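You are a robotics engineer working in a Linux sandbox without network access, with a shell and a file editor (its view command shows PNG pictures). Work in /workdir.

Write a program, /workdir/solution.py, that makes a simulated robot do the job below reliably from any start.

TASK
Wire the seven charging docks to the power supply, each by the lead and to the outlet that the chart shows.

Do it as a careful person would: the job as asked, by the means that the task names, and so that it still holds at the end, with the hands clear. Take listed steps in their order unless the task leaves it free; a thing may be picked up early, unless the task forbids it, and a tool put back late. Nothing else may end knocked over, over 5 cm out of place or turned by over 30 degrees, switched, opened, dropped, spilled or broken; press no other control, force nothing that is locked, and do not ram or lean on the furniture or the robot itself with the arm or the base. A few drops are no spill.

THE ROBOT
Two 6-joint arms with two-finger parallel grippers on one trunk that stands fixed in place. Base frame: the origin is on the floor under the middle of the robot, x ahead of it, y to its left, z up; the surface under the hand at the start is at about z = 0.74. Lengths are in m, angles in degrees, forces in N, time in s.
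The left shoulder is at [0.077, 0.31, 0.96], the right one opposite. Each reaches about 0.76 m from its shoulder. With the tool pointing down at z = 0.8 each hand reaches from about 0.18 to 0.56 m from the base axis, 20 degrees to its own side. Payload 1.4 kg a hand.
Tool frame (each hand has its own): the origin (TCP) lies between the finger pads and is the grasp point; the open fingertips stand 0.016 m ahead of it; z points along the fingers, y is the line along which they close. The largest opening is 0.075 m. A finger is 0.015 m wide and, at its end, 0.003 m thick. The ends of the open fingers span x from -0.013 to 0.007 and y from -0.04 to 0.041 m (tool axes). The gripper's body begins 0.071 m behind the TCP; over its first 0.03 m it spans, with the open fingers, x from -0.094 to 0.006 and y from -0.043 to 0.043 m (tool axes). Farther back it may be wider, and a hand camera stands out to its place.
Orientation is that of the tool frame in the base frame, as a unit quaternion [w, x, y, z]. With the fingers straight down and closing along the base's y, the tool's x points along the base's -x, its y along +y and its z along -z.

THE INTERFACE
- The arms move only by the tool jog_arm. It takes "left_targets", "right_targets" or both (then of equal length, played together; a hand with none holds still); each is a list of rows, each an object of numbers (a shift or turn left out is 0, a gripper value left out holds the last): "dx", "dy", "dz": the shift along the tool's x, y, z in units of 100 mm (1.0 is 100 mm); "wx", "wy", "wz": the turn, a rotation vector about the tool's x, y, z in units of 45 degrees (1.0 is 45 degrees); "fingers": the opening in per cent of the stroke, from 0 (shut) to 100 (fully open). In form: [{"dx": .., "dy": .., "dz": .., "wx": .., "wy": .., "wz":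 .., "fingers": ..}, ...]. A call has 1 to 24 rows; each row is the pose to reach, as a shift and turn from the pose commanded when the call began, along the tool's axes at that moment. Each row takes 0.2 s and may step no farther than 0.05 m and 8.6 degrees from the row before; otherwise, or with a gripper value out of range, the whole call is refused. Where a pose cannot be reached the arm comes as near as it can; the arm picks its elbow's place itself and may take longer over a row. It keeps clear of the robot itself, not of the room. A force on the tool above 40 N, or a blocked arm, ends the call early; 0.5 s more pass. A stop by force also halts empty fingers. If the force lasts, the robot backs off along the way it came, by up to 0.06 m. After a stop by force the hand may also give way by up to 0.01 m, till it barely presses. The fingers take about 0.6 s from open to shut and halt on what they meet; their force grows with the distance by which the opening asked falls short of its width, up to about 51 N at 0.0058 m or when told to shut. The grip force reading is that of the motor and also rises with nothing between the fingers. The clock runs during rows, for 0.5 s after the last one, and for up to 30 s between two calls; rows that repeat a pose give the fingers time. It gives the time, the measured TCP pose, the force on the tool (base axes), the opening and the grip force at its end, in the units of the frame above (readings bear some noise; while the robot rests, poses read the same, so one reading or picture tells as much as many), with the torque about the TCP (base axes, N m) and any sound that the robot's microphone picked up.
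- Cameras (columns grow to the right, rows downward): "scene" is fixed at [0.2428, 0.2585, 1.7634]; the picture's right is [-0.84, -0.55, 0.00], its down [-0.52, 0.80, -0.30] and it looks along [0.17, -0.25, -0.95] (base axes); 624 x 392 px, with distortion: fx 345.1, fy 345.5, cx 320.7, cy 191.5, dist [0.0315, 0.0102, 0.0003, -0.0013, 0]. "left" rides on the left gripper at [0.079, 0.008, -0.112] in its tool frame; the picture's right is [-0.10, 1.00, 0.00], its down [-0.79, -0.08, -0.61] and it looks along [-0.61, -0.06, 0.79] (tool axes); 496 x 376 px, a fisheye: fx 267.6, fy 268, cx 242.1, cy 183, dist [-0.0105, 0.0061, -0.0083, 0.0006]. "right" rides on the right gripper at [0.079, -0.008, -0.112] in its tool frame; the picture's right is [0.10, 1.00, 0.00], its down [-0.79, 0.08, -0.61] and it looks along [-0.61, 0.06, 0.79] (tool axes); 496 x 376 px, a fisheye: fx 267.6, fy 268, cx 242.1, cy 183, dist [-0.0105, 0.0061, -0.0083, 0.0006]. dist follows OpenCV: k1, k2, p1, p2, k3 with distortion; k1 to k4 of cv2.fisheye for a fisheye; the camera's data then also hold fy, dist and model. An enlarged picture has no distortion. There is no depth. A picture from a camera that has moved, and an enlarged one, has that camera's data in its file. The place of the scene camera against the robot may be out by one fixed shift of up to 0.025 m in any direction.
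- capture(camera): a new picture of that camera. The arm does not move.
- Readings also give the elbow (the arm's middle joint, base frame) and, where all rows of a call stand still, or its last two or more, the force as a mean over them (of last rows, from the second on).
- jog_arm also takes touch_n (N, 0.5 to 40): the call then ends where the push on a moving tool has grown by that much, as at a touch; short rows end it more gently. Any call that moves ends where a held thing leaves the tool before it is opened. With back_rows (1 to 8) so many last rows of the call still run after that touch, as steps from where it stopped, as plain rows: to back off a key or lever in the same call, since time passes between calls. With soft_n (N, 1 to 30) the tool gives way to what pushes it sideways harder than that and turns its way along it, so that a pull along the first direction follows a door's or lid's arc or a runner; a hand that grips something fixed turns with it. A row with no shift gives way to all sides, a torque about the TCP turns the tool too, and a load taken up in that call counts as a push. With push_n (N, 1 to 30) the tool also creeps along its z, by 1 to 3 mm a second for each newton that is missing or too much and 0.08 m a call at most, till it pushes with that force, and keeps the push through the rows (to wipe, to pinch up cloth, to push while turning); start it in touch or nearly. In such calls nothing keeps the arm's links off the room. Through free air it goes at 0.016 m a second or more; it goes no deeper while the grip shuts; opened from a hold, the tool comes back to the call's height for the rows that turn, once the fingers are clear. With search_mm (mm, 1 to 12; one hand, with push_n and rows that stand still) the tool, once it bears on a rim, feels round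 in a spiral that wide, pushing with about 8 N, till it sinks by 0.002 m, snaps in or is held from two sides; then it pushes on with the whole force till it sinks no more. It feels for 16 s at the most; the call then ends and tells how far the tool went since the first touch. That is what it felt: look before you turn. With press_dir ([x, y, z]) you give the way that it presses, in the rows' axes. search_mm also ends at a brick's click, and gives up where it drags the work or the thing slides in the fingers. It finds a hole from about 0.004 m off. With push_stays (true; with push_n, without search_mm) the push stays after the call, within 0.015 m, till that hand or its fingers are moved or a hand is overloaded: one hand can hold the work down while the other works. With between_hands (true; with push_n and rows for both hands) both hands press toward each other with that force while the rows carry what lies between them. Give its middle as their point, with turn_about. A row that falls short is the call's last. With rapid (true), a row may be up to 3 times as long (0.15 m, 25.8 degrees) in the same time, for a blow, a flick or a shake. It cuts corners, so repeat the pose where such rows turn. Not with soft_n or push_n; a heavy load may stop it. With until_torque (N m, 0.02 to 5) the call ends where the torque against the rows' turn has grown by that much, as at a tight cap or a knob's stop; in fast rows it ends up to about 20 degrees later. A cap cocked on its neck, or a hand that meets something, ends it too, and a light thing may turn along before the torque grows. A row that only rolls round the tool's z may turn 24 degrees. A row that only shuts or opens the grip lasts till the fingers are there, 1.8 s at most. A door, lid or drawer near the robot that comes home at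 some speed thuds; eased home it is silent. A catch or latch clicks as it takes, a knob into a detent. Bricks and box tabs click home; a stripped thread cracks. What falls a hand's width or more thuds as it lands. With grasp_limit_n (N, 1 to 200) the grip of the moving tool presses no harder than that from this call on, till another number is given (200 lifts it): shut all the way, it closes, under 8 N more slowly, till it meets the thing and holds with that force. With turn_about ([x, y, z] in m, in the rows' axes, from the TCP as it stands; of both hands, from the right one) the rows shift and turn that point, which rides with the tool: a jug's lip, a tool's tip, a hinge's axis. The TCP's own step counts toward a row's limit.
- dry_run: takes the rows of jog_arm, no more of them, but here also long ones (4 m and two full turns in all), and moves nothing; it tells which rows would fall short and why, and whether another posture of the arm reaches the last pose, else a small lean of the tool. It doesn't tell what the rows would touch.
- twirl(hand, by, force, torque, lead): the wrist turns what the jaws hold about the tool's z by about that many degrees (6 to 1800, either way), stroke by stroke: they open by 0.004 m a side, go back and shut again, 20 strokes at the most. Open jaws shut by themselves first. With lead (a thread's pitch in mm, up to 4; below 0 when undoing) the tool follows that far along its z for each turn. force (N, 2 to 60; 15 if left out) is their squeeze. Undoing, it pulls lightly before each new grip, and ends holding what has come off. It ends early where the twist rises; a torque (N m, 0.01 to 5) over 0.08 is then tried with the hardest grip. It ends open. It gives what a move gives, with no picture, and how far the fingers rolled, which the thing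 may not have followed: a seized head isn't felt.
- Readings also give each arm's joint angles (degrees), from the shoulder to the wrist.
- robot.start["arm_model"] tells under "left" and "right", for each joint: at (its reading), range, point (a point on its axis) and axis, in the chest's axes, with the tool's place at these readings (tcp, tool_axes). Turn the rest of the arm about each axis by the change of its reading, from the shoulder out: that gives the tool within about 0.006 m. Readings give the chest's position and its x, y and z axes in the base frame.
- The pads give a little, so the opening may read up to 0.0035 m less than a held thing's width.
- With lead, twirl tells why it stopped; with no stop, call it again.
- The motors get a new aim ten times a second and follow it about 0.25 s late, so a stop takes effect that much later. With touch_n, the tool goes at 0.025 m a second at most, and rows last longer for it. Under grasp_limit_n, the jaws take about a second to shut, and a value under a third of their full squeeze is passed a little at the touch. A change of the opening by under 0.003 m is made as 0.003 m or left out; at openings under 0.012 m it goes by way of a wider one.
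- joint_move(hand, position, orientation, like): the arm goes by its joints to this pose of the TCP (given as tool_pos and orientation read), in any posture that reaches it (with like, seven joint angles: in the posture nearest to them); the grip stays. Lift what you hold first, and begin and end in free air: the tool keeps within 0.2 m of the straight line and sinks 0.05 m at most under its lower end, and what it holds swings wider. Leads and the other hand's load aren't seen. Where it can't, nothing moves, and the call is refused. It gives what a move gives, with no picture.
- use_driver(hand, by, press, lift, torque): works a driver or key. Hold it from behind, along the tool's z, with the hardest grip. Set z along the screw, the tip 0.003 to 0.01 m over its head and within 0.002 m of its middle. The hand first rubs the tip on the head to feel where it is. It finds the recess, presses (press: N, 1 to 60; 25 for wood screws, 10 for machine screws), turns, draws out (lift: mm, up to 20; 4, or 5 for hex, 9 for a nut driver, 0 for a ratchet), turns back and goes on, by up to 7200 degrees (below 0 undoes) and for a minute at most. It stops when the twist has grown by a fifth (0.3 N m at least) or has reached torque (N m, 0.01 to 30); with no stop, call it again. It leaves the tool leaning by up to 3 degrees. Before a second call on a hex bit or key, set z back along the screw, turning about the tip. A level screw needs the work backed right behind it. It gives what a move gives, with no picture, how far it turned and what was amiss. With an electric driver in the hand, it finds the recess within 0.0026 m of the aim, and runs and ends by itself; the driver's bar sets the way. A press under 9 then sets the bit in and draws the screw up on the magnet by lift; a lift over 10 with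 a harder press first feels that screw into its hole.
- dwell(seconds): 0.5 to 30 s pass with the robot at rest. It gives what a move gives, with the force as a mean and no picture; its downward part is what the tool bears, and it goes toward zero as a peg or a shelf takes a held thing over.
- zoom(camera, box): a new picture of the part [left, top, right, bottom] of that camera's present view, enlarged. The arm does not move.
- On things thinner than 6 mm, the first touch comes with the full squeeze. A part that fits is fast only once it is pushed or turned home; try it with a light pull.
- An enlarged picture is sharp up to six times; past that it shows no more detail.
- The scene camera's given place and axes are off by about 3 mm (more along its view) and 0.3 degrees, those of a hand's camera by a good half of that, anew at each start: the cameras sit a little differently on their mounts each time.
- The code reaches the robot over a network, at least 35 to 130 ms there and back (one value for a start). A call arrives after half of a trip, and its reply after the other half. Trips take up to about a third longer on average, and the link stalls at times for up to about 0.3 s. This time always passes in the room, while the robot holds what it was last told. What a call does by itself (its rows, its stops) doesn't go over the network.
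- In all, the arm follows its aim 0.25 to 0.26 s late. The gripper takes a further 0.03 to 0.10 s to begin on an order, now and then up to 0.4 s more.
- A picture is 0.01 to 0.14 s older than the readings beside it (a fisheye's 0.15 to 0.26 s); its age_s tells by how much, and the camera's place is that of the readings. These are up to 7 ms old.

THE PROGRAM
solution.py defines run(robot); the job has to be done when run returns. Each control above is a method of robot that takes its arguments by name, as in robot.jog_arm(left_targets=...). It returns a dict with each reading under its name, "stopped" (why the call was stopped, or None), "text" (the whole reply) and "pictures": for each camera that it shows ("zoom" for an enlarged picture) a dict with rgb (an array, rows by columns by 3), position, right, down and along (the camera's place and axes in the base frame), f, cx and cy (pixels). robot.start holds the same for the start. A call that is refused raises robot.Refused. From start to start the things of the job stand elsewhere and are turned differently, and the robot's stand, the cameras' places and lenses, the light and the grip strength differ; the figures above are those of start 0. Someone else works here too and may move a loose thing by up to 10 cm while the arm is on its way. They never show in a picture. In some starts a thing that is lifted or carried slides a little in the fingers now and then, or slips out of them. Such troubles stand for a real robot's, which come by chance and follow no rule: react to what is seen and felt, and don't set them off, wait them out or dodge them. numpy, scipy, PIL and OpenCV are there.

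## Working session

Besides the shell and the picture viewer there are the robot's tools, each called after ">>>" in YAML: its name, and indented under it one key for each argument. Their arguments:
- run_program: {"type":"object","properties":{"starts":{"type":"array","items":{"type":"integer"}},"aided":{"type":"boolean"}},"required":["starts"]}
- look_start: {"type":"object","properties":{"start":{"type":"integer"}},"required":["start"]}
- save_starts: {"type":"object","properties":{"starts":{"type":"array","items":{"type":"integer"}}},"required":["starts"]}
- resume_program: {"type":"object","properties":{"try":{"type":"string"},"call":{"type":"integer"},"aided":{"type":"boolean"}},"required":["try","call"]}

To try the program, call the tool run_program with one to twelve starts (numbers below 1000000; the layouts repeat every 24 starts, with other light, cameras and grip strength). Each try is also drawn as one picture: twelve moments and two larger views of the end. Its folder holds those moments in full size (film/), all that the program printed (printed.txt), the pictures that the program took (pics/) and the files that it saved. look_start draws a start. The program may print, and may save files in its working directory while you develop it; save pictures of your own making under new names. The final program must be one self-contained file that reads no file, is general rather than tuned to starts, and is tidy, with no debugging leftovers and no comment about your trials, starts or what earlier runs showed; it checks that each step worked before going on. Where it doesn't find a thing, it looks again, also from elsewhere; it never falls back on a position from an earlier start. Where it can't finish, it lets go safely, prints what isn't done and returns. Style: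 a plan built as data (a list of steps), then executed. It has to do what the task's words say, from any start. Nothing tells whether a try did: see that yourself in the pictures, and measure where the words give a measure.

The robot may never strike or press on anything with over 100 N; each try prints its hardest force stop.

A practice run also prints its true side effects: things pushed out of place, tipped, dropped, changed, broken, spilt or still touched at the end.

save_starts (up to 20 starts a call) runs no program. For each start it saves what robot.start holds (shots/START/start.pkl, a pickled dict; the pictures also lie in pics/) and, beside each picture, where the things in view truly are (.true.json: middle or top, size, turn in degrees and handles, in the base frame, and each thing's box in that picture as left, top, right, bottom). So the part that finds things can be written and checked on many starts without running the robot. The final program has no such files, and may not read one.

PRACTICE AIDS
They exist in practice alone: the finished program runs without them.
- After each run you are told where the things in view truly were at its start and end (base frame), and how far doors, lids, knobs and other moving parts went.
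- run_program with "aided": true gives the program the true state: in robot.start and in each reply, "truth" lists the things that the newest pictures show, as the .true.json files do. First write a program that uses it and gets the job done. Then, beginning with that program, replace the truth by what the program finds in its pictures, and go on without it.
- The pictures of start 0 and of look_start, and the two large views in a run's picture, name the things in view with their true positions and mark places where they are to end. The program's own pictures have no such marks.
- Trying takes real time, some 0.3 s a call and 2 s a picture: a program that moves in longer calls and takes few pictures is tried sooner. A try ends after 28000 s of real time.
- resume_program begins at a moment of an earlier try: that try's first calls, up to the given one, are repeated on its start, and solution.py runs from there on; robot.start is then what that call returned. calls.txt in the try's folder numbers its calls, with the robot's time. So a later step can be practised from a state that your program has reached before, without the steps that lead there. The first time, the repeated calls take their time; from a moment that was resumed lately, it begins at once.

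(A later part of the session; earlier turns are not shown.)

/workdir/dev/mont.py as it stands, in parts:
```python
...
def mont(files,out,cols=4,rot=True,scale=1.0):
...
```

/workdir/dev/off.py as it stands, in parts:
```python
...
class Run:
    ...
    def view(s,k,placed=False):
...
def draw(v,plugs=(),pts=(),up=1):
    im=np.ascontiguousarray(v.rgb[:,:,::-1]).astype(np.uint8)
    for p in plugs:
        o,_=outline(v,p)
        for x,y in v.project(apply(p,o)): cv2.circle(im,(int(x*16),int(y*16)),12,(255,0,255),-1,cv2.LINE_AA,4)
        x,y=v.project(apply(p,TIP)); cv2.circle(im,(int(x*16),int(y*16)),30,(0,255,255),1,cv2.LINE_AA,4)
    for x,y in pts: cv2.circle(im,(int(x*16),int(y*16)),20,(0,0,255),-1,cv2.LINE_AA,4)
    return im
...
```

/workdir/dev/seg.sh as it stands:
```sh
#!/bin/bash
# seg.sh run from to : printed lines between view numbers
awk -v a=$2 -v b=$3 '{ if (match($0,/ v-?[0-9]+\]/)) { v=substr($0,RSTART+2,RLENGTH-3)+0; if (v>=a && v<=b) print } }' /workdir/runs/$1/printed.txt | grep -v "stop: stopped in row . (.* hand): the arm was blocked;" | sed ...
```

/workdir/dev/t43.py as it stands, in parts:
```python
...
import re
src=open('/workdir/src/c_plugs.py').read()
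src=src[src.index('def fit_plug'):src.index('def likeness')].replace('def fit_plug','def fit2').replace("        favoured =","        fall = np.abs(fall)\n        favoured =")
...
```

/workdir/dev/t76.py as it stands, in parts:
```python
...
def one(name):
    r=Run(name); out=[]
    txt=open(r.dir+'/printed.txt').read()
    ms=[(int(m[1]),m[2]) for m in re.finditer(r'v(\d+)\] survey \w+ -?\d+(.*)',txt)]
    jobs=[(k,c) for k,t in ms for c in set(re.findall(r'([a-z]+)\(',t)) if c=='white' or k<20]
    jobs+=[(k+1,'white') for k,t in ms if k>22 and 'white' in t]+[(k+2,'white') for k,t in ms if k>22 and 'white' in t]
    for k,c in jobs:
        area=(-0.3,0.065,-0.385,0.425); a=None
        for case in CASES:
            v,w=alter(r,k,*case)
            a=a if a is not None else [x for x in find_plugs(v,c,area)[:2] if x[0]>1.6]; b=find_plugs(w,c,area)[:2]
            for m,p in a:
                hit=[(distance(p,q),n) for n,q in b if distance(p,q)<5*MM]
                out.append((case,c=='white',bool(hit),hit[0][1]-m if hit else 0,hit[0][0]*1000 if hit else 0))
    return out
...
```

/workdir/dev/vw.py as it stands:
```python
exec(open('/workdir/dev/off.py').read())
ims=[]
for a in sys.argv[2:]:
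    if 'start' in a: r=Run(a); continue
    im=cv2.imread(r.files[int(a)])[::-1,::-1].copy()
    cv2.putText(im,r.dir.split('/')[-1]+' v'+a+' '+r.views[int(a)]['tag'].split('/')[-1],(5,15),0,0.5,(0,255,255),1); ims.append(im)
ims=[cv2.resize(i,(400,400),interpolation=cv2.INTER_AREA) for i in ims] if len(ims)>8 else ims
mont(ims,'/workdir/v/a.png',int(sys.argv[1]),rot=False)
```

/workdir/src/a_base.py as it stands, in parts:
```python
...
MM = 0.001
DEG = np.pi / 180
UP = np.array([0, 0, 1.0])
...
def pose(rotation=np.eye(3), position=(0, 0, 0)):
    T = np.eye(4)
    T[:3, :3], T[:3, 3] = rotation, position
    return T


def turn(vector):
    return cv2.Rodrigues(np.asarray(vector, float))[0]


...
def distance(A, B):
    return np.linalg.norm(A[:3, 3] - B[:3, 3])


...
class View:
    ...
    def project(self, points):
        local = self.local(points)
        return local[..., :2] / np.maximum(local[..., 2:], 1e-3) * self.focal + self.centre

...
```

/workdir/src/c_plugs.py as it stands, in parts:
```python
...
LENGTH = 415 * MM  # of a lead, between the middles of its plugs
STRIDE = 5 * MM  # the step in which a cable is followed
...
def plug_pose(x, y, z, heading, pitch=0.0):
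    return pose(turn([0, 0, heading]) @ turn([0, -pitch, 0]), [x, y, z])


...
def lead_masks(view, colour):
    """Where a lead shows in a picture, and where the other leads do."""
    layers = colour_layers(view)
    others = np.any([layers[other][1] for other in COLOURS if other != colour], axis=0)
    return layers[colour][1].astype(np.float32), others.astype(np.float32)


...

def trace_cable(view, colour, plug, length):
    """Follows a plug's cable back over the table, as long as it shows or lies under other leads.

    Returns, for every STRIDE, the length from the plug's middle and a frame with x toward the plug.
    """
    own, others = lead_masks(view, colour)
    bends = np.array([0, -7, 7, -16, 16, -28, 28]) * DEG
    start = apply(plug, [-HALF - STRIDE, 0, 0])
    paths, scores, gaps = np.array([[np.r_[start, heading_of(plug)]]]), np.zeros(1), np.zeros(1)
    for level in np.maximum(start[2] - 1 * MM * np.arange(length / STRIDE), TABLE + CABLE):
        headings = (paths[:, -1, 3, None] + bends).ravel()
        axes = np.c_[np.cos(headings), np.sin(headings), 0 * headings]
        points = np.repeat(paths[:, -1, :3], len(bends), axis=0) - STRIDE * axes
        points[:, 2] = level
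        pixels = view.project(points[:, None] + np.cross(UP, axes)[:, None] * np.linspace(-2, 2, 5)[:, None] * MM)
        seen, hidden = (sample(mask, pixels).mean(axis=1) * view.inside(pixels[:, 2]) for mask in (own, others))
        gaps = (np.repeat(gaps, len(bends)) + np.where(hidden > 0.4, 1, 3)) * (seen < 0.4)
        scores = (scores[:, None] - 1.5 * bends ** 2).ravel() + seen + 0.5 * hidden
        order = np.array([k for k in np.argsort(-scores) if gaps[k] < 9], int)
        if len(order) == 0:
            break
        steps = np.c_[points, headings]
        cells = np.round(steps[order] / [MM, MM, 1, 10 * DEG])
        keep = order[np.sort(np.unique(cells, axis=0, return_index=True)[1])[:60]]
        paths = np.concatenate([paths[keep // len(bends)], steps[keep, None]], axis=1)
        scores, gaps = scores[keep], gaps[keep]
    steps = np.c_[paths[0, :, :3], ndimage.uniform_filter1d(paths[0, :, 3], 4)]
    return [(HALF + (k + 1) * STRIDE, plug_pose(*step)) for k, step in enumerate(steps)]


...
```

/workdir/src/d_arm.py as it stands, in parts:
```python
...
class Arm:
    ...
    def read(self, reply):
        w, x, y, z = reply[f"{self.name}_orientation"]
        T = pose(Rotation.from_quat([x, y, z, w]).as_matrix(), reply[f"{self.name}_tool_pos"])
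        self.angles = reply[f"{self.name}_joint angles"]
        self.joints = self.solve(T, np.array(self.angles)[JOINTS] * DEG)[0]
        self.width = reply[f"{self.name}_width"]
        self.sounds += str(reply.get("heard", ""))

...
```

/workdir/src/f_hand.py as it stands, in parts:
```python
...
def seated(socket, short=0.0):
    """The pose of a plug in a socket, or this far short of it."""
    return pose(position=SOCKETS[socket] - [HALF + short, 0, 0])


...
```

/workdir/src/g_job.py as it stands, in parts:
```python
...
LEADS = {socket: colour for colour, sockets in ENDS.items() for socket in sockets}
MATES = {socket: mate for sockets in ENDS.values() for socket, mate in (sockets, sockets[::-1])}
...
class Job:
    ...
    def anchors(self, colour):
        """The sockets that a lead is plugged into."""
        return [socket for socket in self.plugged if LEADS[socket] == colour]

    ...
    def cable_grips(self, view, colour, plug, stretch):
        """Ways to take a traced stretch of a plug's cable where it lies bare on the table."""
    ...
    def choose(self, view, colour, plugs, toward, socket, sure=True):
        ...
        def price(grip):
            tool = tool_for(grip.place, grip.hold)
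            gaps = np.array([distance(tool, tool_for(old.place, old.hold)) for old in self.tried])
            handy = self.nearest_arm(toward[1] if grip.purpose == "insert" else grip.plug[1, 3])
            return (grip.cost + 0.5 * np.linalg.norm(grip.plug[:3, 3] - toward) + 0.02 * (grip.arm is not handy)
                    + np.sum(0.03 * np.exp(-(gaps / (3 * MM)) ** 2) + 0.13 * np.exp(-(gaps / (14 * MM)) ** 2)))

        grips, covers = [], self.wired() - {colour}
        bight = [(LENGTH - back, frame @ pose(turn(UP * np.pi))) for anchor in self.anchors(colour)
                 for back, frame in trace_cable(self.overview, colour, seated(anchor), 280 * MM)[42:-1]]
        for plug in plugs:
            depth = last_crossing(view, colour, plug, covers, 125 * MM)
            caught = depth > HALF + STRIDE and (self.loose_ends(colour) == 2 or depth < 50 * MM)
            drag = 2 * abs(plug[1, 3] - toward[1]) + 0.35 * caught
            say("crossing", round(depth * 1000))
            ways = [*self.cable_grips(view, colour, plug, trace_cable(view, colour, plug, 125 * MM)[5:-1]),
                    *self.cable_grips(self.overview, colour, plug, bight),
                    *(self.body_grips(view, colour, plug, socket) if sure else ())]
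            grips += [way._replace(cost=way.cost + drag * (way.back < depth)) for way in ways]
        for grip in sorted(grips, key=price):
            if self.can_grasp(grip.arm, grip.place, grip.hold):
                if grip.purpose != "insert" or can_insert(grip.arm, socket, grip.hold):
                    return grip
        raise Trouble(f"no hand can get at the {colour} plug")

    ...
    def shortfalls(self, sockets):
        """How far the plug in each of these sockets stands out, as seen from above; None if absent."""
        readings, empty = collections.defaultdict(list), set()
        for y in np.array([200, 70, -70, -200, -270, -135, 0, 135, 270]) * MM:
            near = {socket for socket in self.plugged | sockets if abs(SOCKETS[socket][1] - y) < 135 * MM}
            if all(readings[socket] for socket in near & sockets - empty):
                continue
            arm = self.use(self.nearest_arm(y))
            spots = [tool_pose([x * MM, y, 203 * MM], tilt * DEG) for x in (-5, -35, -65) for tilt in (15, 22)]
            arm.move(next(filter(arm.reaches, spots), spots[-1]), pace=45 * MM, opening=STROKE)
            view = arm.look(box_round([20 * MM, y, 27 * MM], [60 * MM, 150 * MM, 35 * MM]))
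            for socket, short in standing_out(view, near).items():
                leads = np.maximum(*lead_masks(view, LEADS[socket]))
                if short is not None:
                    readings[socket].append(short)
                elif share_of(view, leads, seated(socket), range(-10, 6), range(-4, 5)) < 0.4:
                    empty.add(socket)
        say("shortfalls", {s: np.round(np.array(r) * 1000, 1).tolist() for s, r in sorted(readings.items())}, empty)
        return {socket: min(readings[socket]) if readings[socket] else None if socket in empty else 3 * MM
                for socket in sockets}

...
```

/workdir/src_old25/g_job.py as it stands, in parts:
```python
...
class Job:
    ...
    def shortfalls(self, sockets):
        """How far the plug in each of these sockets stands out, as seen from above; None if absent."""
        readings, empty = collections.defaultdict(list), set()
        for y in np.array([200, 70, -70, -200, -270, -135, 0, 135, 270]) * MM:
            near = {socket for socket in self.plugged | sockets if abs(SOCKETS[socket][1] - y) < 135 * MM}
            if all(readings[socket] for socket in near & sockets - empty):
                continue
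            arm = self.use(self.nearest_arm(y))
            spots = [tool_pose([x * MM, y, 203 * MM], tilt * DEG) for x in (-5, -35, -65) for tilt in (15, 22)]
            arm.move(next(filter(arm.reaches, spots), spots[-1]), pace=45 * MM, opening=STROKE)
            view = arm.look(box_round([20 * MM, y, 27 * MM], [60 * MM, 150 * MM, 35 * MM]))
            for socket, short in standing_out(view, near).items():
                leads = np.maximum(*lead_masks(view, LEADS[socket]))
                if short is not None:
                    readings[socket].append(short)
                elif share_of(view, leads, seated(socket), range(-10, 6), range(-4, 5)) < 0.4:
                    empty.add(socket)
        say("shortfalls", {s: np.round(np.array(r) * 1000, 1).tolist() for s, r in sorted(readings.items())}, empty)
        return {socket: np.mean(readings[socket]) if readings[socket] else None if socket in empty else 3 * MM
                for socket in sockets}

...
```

```bash
cd /workdir; dev/sum.sh 028 | cut -c1-700; python3 - <<'E'
import glob,re,ast,numpy as np
n=0
for d in sorted(glob.glob('runs/02[3678]*')):
    t=open(d+'/printed.txt').read()
    if 'check_all' not in t: continue
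    t=t[t.index('check_all'):]
    for i,m in enumerate(re.finditer(r'shortfalls (\{.*?\})',t)):
        D=ast.literal_eval(m[1]); n+=1
        if not isinstance(next(iter(D.values())),list): continue
        for s,r in D.items():
            tol=0.9 if 'dock' in s else 0.6
            if r and min(r)<=tol and np.mean(r)>tol: print(d[5:],i,s,r)
print(n)
E
```

```text
## 028_start156 MODE B
 back:blue@19+put back:yellow@24+put o1@29~. radio@35~. back:blue@41 back:yellow@42 o2@43. torch@49. back:blue@55 back:yellow@56 o4@57. scanner@64~. back:purple@70+put o6@75. pager@81. o5@87. battery@93. o7@99+DRAW. mister@105+tug. o3@114+DRAW. scrubber@120. check_all:@126
## 028_start168 MODE B
 back:blue@19 back:yellow@20+put o1@25~. radio@31~. back:blue@37 back:yellow@38 o2@39. torch@45. back:blue@51 back:yellow@52 o4@53. scanner@59~. back:purple@65+put+put+put+put o6@81. pager@87. o5@93+put. battery@103. o7@109+DRAW. mister@115+tug. o3@124+DRAW. scrubber@130. check_all:@136 reseat:torch np.flo@140
## 028_start169 MODE B
 back:blue@18+put+put back:yellow@27+put o1@32~. radio@38~. back:blue@44 back:yellow@45 o2@46. torch@52+put+put+tug+tug. back:blue@72 back:yellow@73 o4@74. scanner@80. back:purple@86+put+put o6@95. pager@101. o5@107. battery@113. o7@119+tug+DRAW. mister@128. o3@134+tug+DRAW[v141 right arm was stopped on its way] o3@141+DRAW. scrubber@147+tug+put. check_all:@160
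## 028_start170 MODE B
 back:blue@19 back:yellow@20+put o1@25~.. radio@32.. back:blue@39 back:yellow@40 o2@41. torch@47+put. back:blue@57 back:yellow@58 o4@59.. scanner@66~. back:purple@72+DRAW+put o6@77. pager@83. o5@89. battery@95. o7@101+DRAW. mister@107. o3@113+tug+DRAW. scrubber@122+tug[v125 blue lead is snagged] scrubber@125+tug[v128 blue lead is snagged] OVER@128+POP+DRAW. scrubber@133+tug[v136 blue lead is snagged] scrubber@136+tug[v139 blue lead is snagged] OVER@139+POP+DRAW. scrubber@144. check_all:@150 reseat:o4 np.float6@154 reseat:o4 np.float6@160
## 028_start171 MODE B
 back:blue@19+put+tug back:yellow@27+put+put+put+put o1@43~. radio@49~. back:blue@55 back:yellow@56+put+put o2@65. torch@71. back:blue@77 back:yellow@78 o4@79. scanner@85~. back:purple@91+put o6@96. pager@102. o5@108+tug. battery@117+tug. o7@126+DRAW. mister@132+put. o3@142+DRAW. scrubber@148. check_all:@154
## 028_start172 MODE B
 back:blue@19+put+put+put back:yellow@32+put o1@37+put. radio@47~. back:blue@53 back:yellow@54 o2@55. torch@61. back:blue@67 back:yellow@68 o4@69. scanner@75~. back:purple@81+put o6@86. pager@92. o5@98. battery@104. o7@110+DRAW. mister@116. o3@122+DRAW. scrubber@128. check_all:@134
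## 028_start173 MODE B
 back:blue@19+put+put back:yellow@28 o1@29~. radio@35~. back:blue@41 back:yellow@42 o2@43. torch@49. back:blue@55 back:yellow@56 o4@57. scanner@63~. back:purple@69+put o6@74. pager@80+put. o5@90.[v96 purple did not snap into outlet 5] o5@96 battery@99. o7@105+DRAW. mister@111. o3@117+tug+DRAW. scrubber@126. check_all:@132
## 028_start174 MODE B
 back:blue@19+put back:yellow@24+put o1@29~. radio@35~. back:blue@41 back:yellow@42 o2@43.. torch@50. back:blue@56 back:yellow@57 o4@58. scanner@64. back:purple@70+put+put o6@79. pager@85. o5@91+DRAW. battery@98. o7@104+tug+DRAW. mister@113. o3@119+DRAW.. scrubber@126. check_all:@132
## 028_start175 MODE B
 back:blue@19 back:yellow@20+put+put+put+put o1@36~. radio@42~. back:blue@48 back:yellow@49 o2@50. torch@56. back:blue@62 back:yellow@63 o4@64. scanner@70+put. back:purple@80+put o6@85. pager@91. o5@97. battery@103. o7@109+put+DRAW. mister@119. o3@125+tug[v134 fingers missed blue] o3@134[v137 fingers missed blue] o3@137+tug+DRAW. scrubber@146. check_all:@152 reseat:mister np.fl@156
## 028_start176 MODE B
 back:blue@19+put+put back:yellow@28+put o1@33~. radio@39~. back:blue@45+tug+put+put back:yellow@57 o2@58. torch@64+put.. back:blue@75 back:yellow@76 o4@77. scanner@83~. back:purple@89+put+put o6@98. pager@104. o5@110. battery@116. o7@122+DRAW. mister@128+put. o3@138+DRAW. scrubber@144+put+put. check_all:@158 reseat:o1 np.float6@162 reseat:torch np.flo@168
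## 028_start177 MODE B
 back:blue@19+put+put+put back:yellow@32 o1@33~. radio@39~. back:blue@45 back:yellow@46 o2@47. torch@53+put[v60 fingers missed green] torch@60. back:blue@66 back:yellow@67 o4@68... scanner@76~. back:purple@82+put o6@87. pager@93. o5@99. battery@105. o7@111+DRAW. mister@117. o3@123+DRAW. scrubber@129. check_all:@135 reseat:o2 np.float6@139[v141 fingers missed green] reseat:o2 np.float6@141 reseat:o5 np.float6@143
## 028_start178 MODE B
 back:blue@19+put back:yellow@24 o1@25~. radio@31. back:blue@37 back:yellow@38 o2@39. torch@45. back:blue@51 back:yellow@52 o4@53. scanner@59~. back:purple@65+put+put o6@74. pager@80. o5@86+DRAW. battery@92+put. o7@102+DRAW. mister@108+put. o3@118+DRAW.. scrubber@125+put+tug+put. check_all:@142 reseat:o5 np.float6@146
023_start129 0 outlet 5 [0.5, 0.8]
023_start130 0 outlet 2 [0.4, 0.8]
023_start130 0 outlet 3 [-0.1, 1.6]
023_start139 0 outlet 3 [1.3, 0.5]
026_start147 0 outlet 5 [0.4, 0.8]
026_start152 0 outlet 4 [0.4, 0.8]
026_start152 0 radio dock [0.5, 1.4]
026_start157 2 outlet 2 [0.6, 0.7]
026_start157 3 outlet 2 [0.7, 0.6]
026_start157 5 outlet 2 [0.6, 0.7]
026_start166 0 scanner dock [0.9, 1.0]
027_start156 1 outlet 6 [0.6, 0.9]
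027_start156 3 outlet 6 [0.6, 0.8]
027_start156 4 outlet 6 [0.6, 0.8]
027_start156 5 outlet 1 [0.8, 0.5]
027_start156 6 mister dock [0.9, 1.3]
027_start156 6 outlet 1 [0.8, 0.5]
027_start181 0 outlet 5 [0.9, 0.6]
028_start169 0 outlet 2 [0.6, 1.0]
88
```

```bash
cd /workdir; dev/seg.sh 028_start170 122 147 160 | grep -v "near\|poke\|hover\|push\|=====\|held\|stop:" | awk '!/haul/ || (/strain [2-9]/)' | head -60; python3 dev/vw.py 4 028_start170 123 124 125 126 127 128 134 135 136 137 145 146
```

```text
[c701 v122] socket True [ 0. -0.4 -0.23] tip [-13.7 0.81 0.81] bias [-0.12 0.1 -0.29 -0.03 0.05 0.02] elbow 108
[c712 v123] survey right -30 blue(-55.1 -0.9 -18.5 h-51.1 p-2.8)
[c714 v124] crossing 25
[c714 v124] choice tug right 0.30 (-53.9 -1.1 -19.5 h-51.9 p-1.0) 1 place (-115.8 38.0 -22.7 h1.1 p0.0) hold (5.7 0.0 -9.4 h0.0 p27.0)
[c714 v124] tug blue (-125.0 60.0 -17.5 h0.0 p0.0)
[c717 v125] cable 1.0 0.72
[c721 v125] down 4.6 [0.18 0.27 4.22]
[c722 v125] grip 0.0021
[c723 v125] haul (-115.8 49.1 -11.9 h0.5 p-24.0) strain 4.9 0.0021
[c724 v125] haul (-116.0 59.4 -11.1 h-0.6 p-17.9) strain 6.9 0.0019
[c725 v125] TROUBLE the blue lead is snagged
[c731 v126] survey right 15 blue(-54.0 -1.5 -18.4 h-52.4 p-5.2)
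[c733 v127] crossing 30
[c733 v127] choice tug right 0.40 (-52.4 -2.3 -19.1 h-54.4 p-0.3) 1 place (-164.2 52.1 -22.7 h-5.3 p0.0) hold (5.7 0.0 -9.4 h0.0 p27.0)
[c733 v127] tug blue (-125.0 110.0 -17.5 h0.0 p0.0)
[c736 v128] cable 0.5 0.76
[c740 v128] down 4.4 [-0.04 0.63 4.14]
[c741 v128] grip 0.0019
[c742 v128] haul (-164.8 66.8 -10.2 h-5.6 p-23.1) strain 4.2 0.0019
[c744 v128] haul (-156.8 102.9 -17.3 h-1.8 p-20.4) strain 6.3 0.0015
[c745 v128] TROUBLE the blue lead is snagged
[c750 v128] start over outlet 3
[c762 v130] down 2.5 [-0.65 1.44 -2.57]
[c763 v130] grip 0.0135
[c770 v131] draw out -30.0
[c796 v133] socket True [0. 0.95 0.88] tip [-13.79 -0.48 -1.3 ] bias [-0.06 0.11 -0.13 -0.25 0.12 0.08] elbow 64
[c809 v134] survey right -30 blue(-53.2 10.0 -18.3 h-43.0 p-2.4)
[c811 v135] crossing 30
[c811 v135] choice tug right 0.30 (-52.3 7.3 -17.6 h-45.6 p-0.5) 1 place (-119.2 36.5 -22.7 h3.7 p0.0) hold (5.7 0.0 -9.4 h0.0 p27.0)
[c811 v135] tug blue (-125.0 70.0 -17.5 h0.0 p0.0)
[c814 v136] cable 3.5 0.71
[c818 v136] down 4.3 [2.57 2.25 4.2 ]
[c819 v136] grip 0.0021
[c820 v136] haul (-115.3 46.2 -12.1 h3.3 p-21.6) strain 5.3 0.0021
[c821 v136] TROUBLE the blue lead is snagged
[c827 v137] survey right 20 blue(-54.2 14.2 -17.6 h-44.8 p-1.7)
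[c829 v138] crossing 30
[c829 v138] choice tug right 0.40 (-50.8 12.1 -19.4 h-46.4 p-1.0) 1 place (-148.7 41.6 -22.7 h1.6 p0.0) hold (5.7 0.0 -9.4 h0.0 p27.0)
[c829 v138] tug blue (-95.0 10.0 -17.5 h0.0 p0.0)
[c832 v139] cable 1.0 0.68
[c835 v139] down 4.3 [1.08 1.19 3.86]
[c836 v139] grip 0.0023
[c837 v139] haul (-148.3 52.6 -9.9 h1.1 p-22.8) strain 5.1 0.0021
[c838 v139] TROUBLE the blue lead is snagged
[c842 v139] start over outlet 3
[c853 v141] down 1.3 [ 0.99 -0.46 1.29]
[c854 v141] grip 0.0131
[c861 v142] draw out -30.0
[c887 v144] socket True [0. 0.81 0.67] tip [-14.05 -1.02 -0.97] bias [-0.13 0.1 -0.18 -0.23 -0.16 -0.24] elbow 64
[c903 v145] survey right -30 blue(-59.5 -6.2 -19.4 h-45.9 p-4.9)
[c905 v146] crossing 0
[c905 v146] choice insert right 0.12 (-58.3 -10.0 -19.6 h-50.4 p-0.6) 1 place (-58.3 -10.0 -19.6 h-50.4 p-0.6) hold (9.0 0.0 -14.5 h0.0 p0.0)
[c916 v147] down 4.0 [1.86 0.45 1.68]
[c917 v147] grip 0.0133
```

View /workdir/v/a.png

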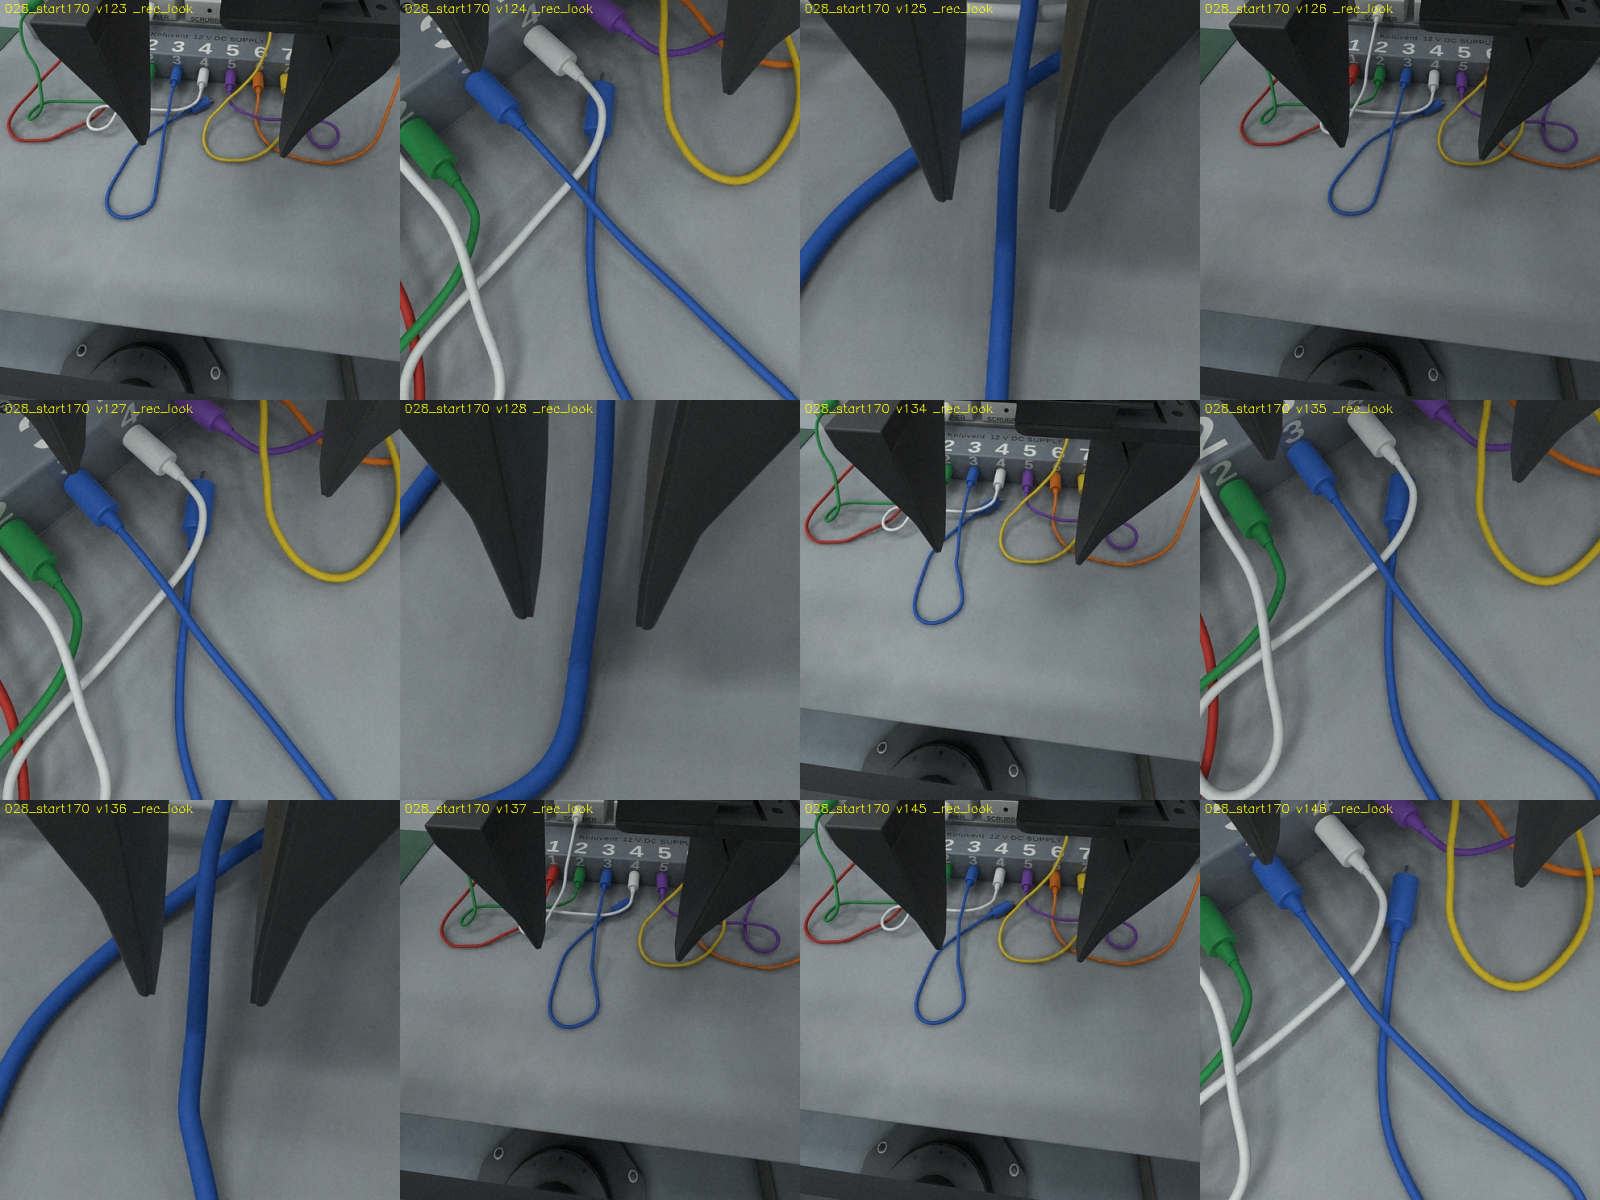

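```bash
cd /workdir; python3 - <<'E'
p='src/c_plugs.py'; s=open(p).read()
a='''def trace_cable(view, colour, plug, length):
    """Follows a plug's cable back over the table, as long as it shows or lies under other leads.

    Returns, for every STRIDE, the length from the plug's middle and a frame with x toward the plug.
    """
    own, others = lead_masks(view, colour)
'''
b='''def trace_cable(view, colour, plug, length, other_end=()):
    """Follows a plug's cable back over the table, as long as it shows or lies under other leads.

    Returns, for every STRIDE, the length from the plug's middle and a frame with x toward the plug.
    Such a trace of the lead's other end may be given; that stretch then counts as another lead.
    """
    own, others = lead_masks(view, colour)
    stretch = np.zeros_like(own)
    for _, frame in other_end:
        radius = STRIDE * view.focal / distance(frame, view.camera)
        cv2.circle(stretch, view.project(frame[:3, 3]).astype(int).tolist(), int(radius) + 1, 1, cv2.FILLED)
    own, others = own * (1 - stretch), np.maximum(others, own * stretch)
'''
assert a in s; open(p,'w').write(s.replace(a,b))
p='src/g_job.py'; s=open(p).read()
a='''        bight = [(LENGTH - back, frame @ pose(turn(UP * np.pi))) for anchor in self.anchors(colour)
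                 for back, frame in trace_cable(self.overview, colour, seated(anchor), 280 * MM)[42:-1]]
'''
b='''        fixed = [step for anchor in self.anchors(colour)
                 for step in trace_cable(self.overview, colour, seated(anchor), 280 * MM)]
        bight = [(LENGTH - back, frame @ pose(turn(UP * np.pi))) for back, frame in fixed[42:-1]]
'''
assert a in s; s=s.replace(a,b)
a='''            ways = [*self.cable_grips(view, colour, plug, trace_cable(view, colour, plug, 125 * MM)[5:-1]),
'''
b='''            tail = trace_cable(view, colour, plug, 125 * MM, fixed[:42])[5:-1]
            ways = [*self.cable_grips(view, colour, plug, tail),
'''
assert a in s; s=s.replace(a,b)
a='''        return {socket: min(readings[socket]) if'''
b='''        return {socket: np.mean(readings[socket]) if'''
assert a in s; s=s.replace(a,b)
open(p,'w').write(s)
E
cat > dev/t79.py <<'E'
exec(open('/workdir/dev/off.py').read())
import re
ims=[];n=0
for name in [os.path.basename(d) for d in sorted(glob.glob('/workdir/runs/02[678]*'))]:
    t=open(f'/workdir/runs/{name}/printed.txt').read().splitlines(); cur=''; r=None
    for i,l in enumerate(t):
        if '=====' in l: cur=l
        if 'survey' in l: ov=int(re.search(r'v(\d+)\]',l)[1])
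        if 'choice' in l and 'connect' in cur and 'dock' in cur and ('tug' in l or 'mister' in cur or 'scrubber' in cur):
            m=re.search(r'v(\d+)\] choice (\w+) \w+ ([\d.]+) \(([-\d.]+) ([-\d.]+) ([-\d.]+) h([-\d.]+) p([-\d.]+)',l)
            r=r or Run(name); k=int(m[1]); dock=re.search(r"'(\w+ dock)",cur)[1]; c=LEADS[dock]
            plug=plug_pose(*np.array([m[4],m[5],m[6]],float)*MM,float(m[7])*DEG,float(m[8])*DEG)
            v=r.view(k); o=r.view(ov)
            fixed=trace_cable(o,c,seated(MATES[dock]),0.28)
            a=trace_cable(v,c,plug,0.125); b=trace_cable(v,c,plug,0.125,fixed[:42]); n+=1
            dev=max(distance(x[1],y[1]) for x,y in zip(a,b))
            if dev>5*MM or abs(len(a)-len(b))>3:
                im=draw(v)
                for tr,col,rad in ((fixed[:42],(0,255,0),2),(a,(0,0,255),4),(b,(0,255,255),2)):
                    for _,f in tr: cv2.circle(im,v.project(f[:3,3]).astype(int).tolist(),rad,col,-1)
                im=im[::-1,::-1].copy(); cv2.putText(im,f'{name} v{k} {m[2]}',(5,20),0,0.7,(0,255,255),2); ims.append(cv2.resize(im,(330,330),interpolation=cv2.INTER_AREA))
print(n,len(ims)); mont(ims[:24],'/workdir/v/a.png',6,rot=False)
E
python3 dev/t79.py
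```

```text
114 17
```

View /workdir/v/a.png

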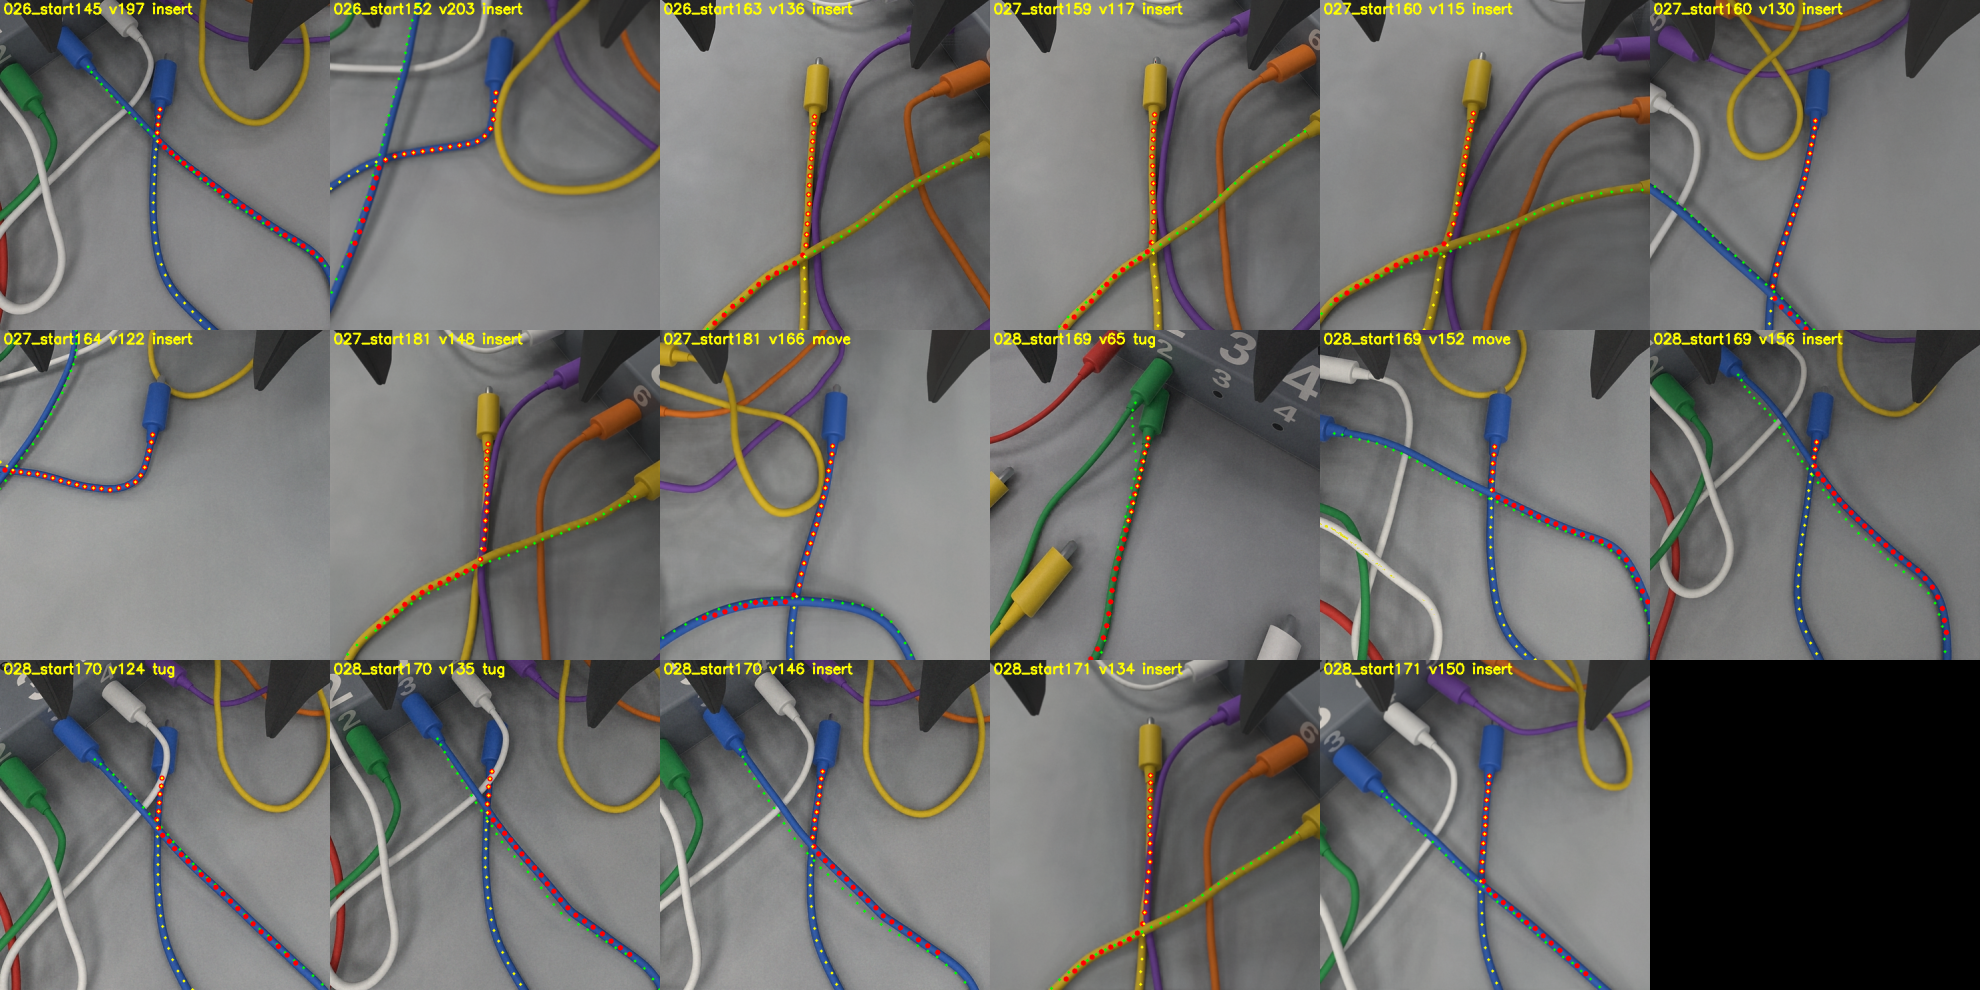

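```bash
cd /workdir; sed -i 's/fixed=trace_cable(o,c,seated(MATES\[dock\]),0.28)/f0=trace_cable(o,c,seated(MATES[dock]),0.28); fixed=trace_cable(o,c,seated(MATES[dock]),0.28,trace_cable(v,c,plug,float(sys.argv[1])))/; s/if dev>5\*MM or abs(len(a)-len(b))>3:/if max(distance(x[1],y[1]) for x,y in zip(f0,fixed))>5*MM or abs(len(f0)-len(fixed))>3:/; s/im=draw(v)/v=o; im=draw(v); a=f0/; s/((fixed\[:42\],(0,255,0),2),(a,(0,0,255),4),(b,(0,255,255),2))/((a,(0,0,255),3),(fixed,(0,255,0),2),(b,(0,255,255),1))/; s/(330,330)/(496,496)/; s/png.,6,/png'"'"',4,/' dev/t79.py; python3 dev/t79.py 0.03
```

```text
114 4
```

View /workdir/v/a.png

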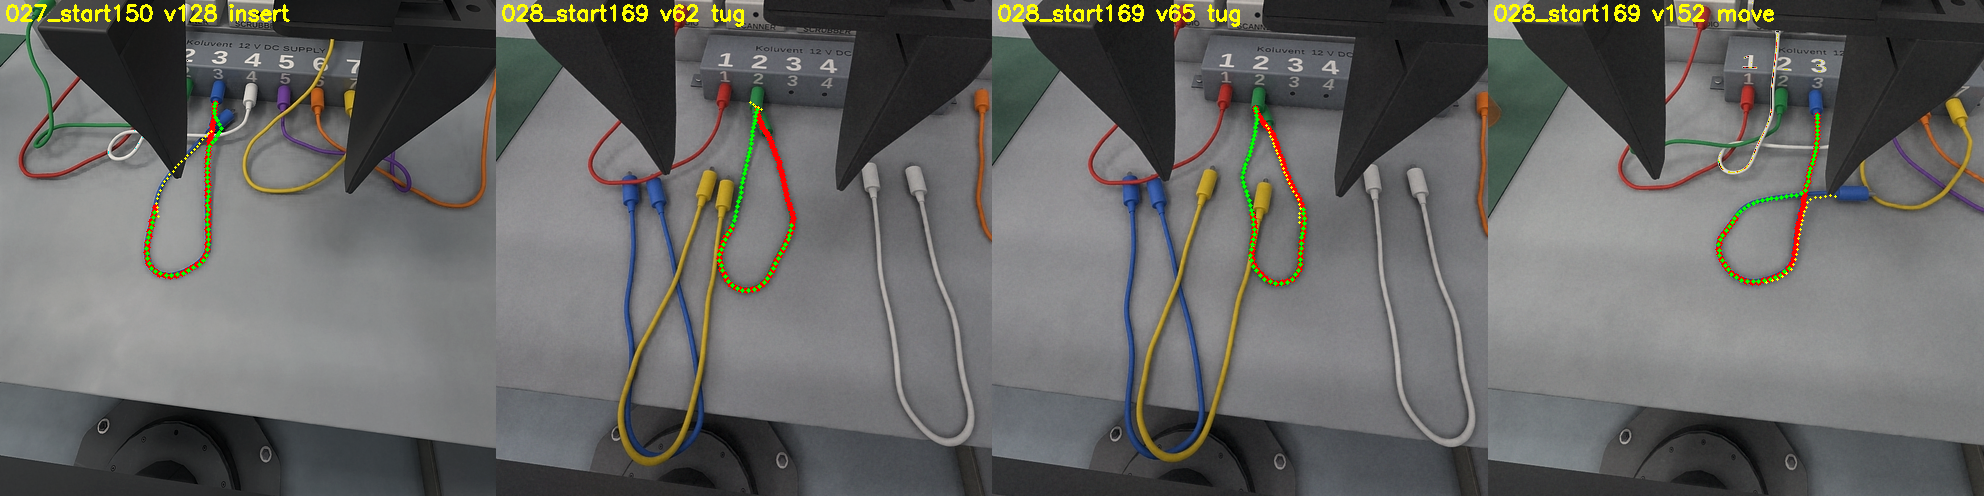

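```bash
cd /workdir; python3 dev/t79.py 0.015
```

```text
114 3
```

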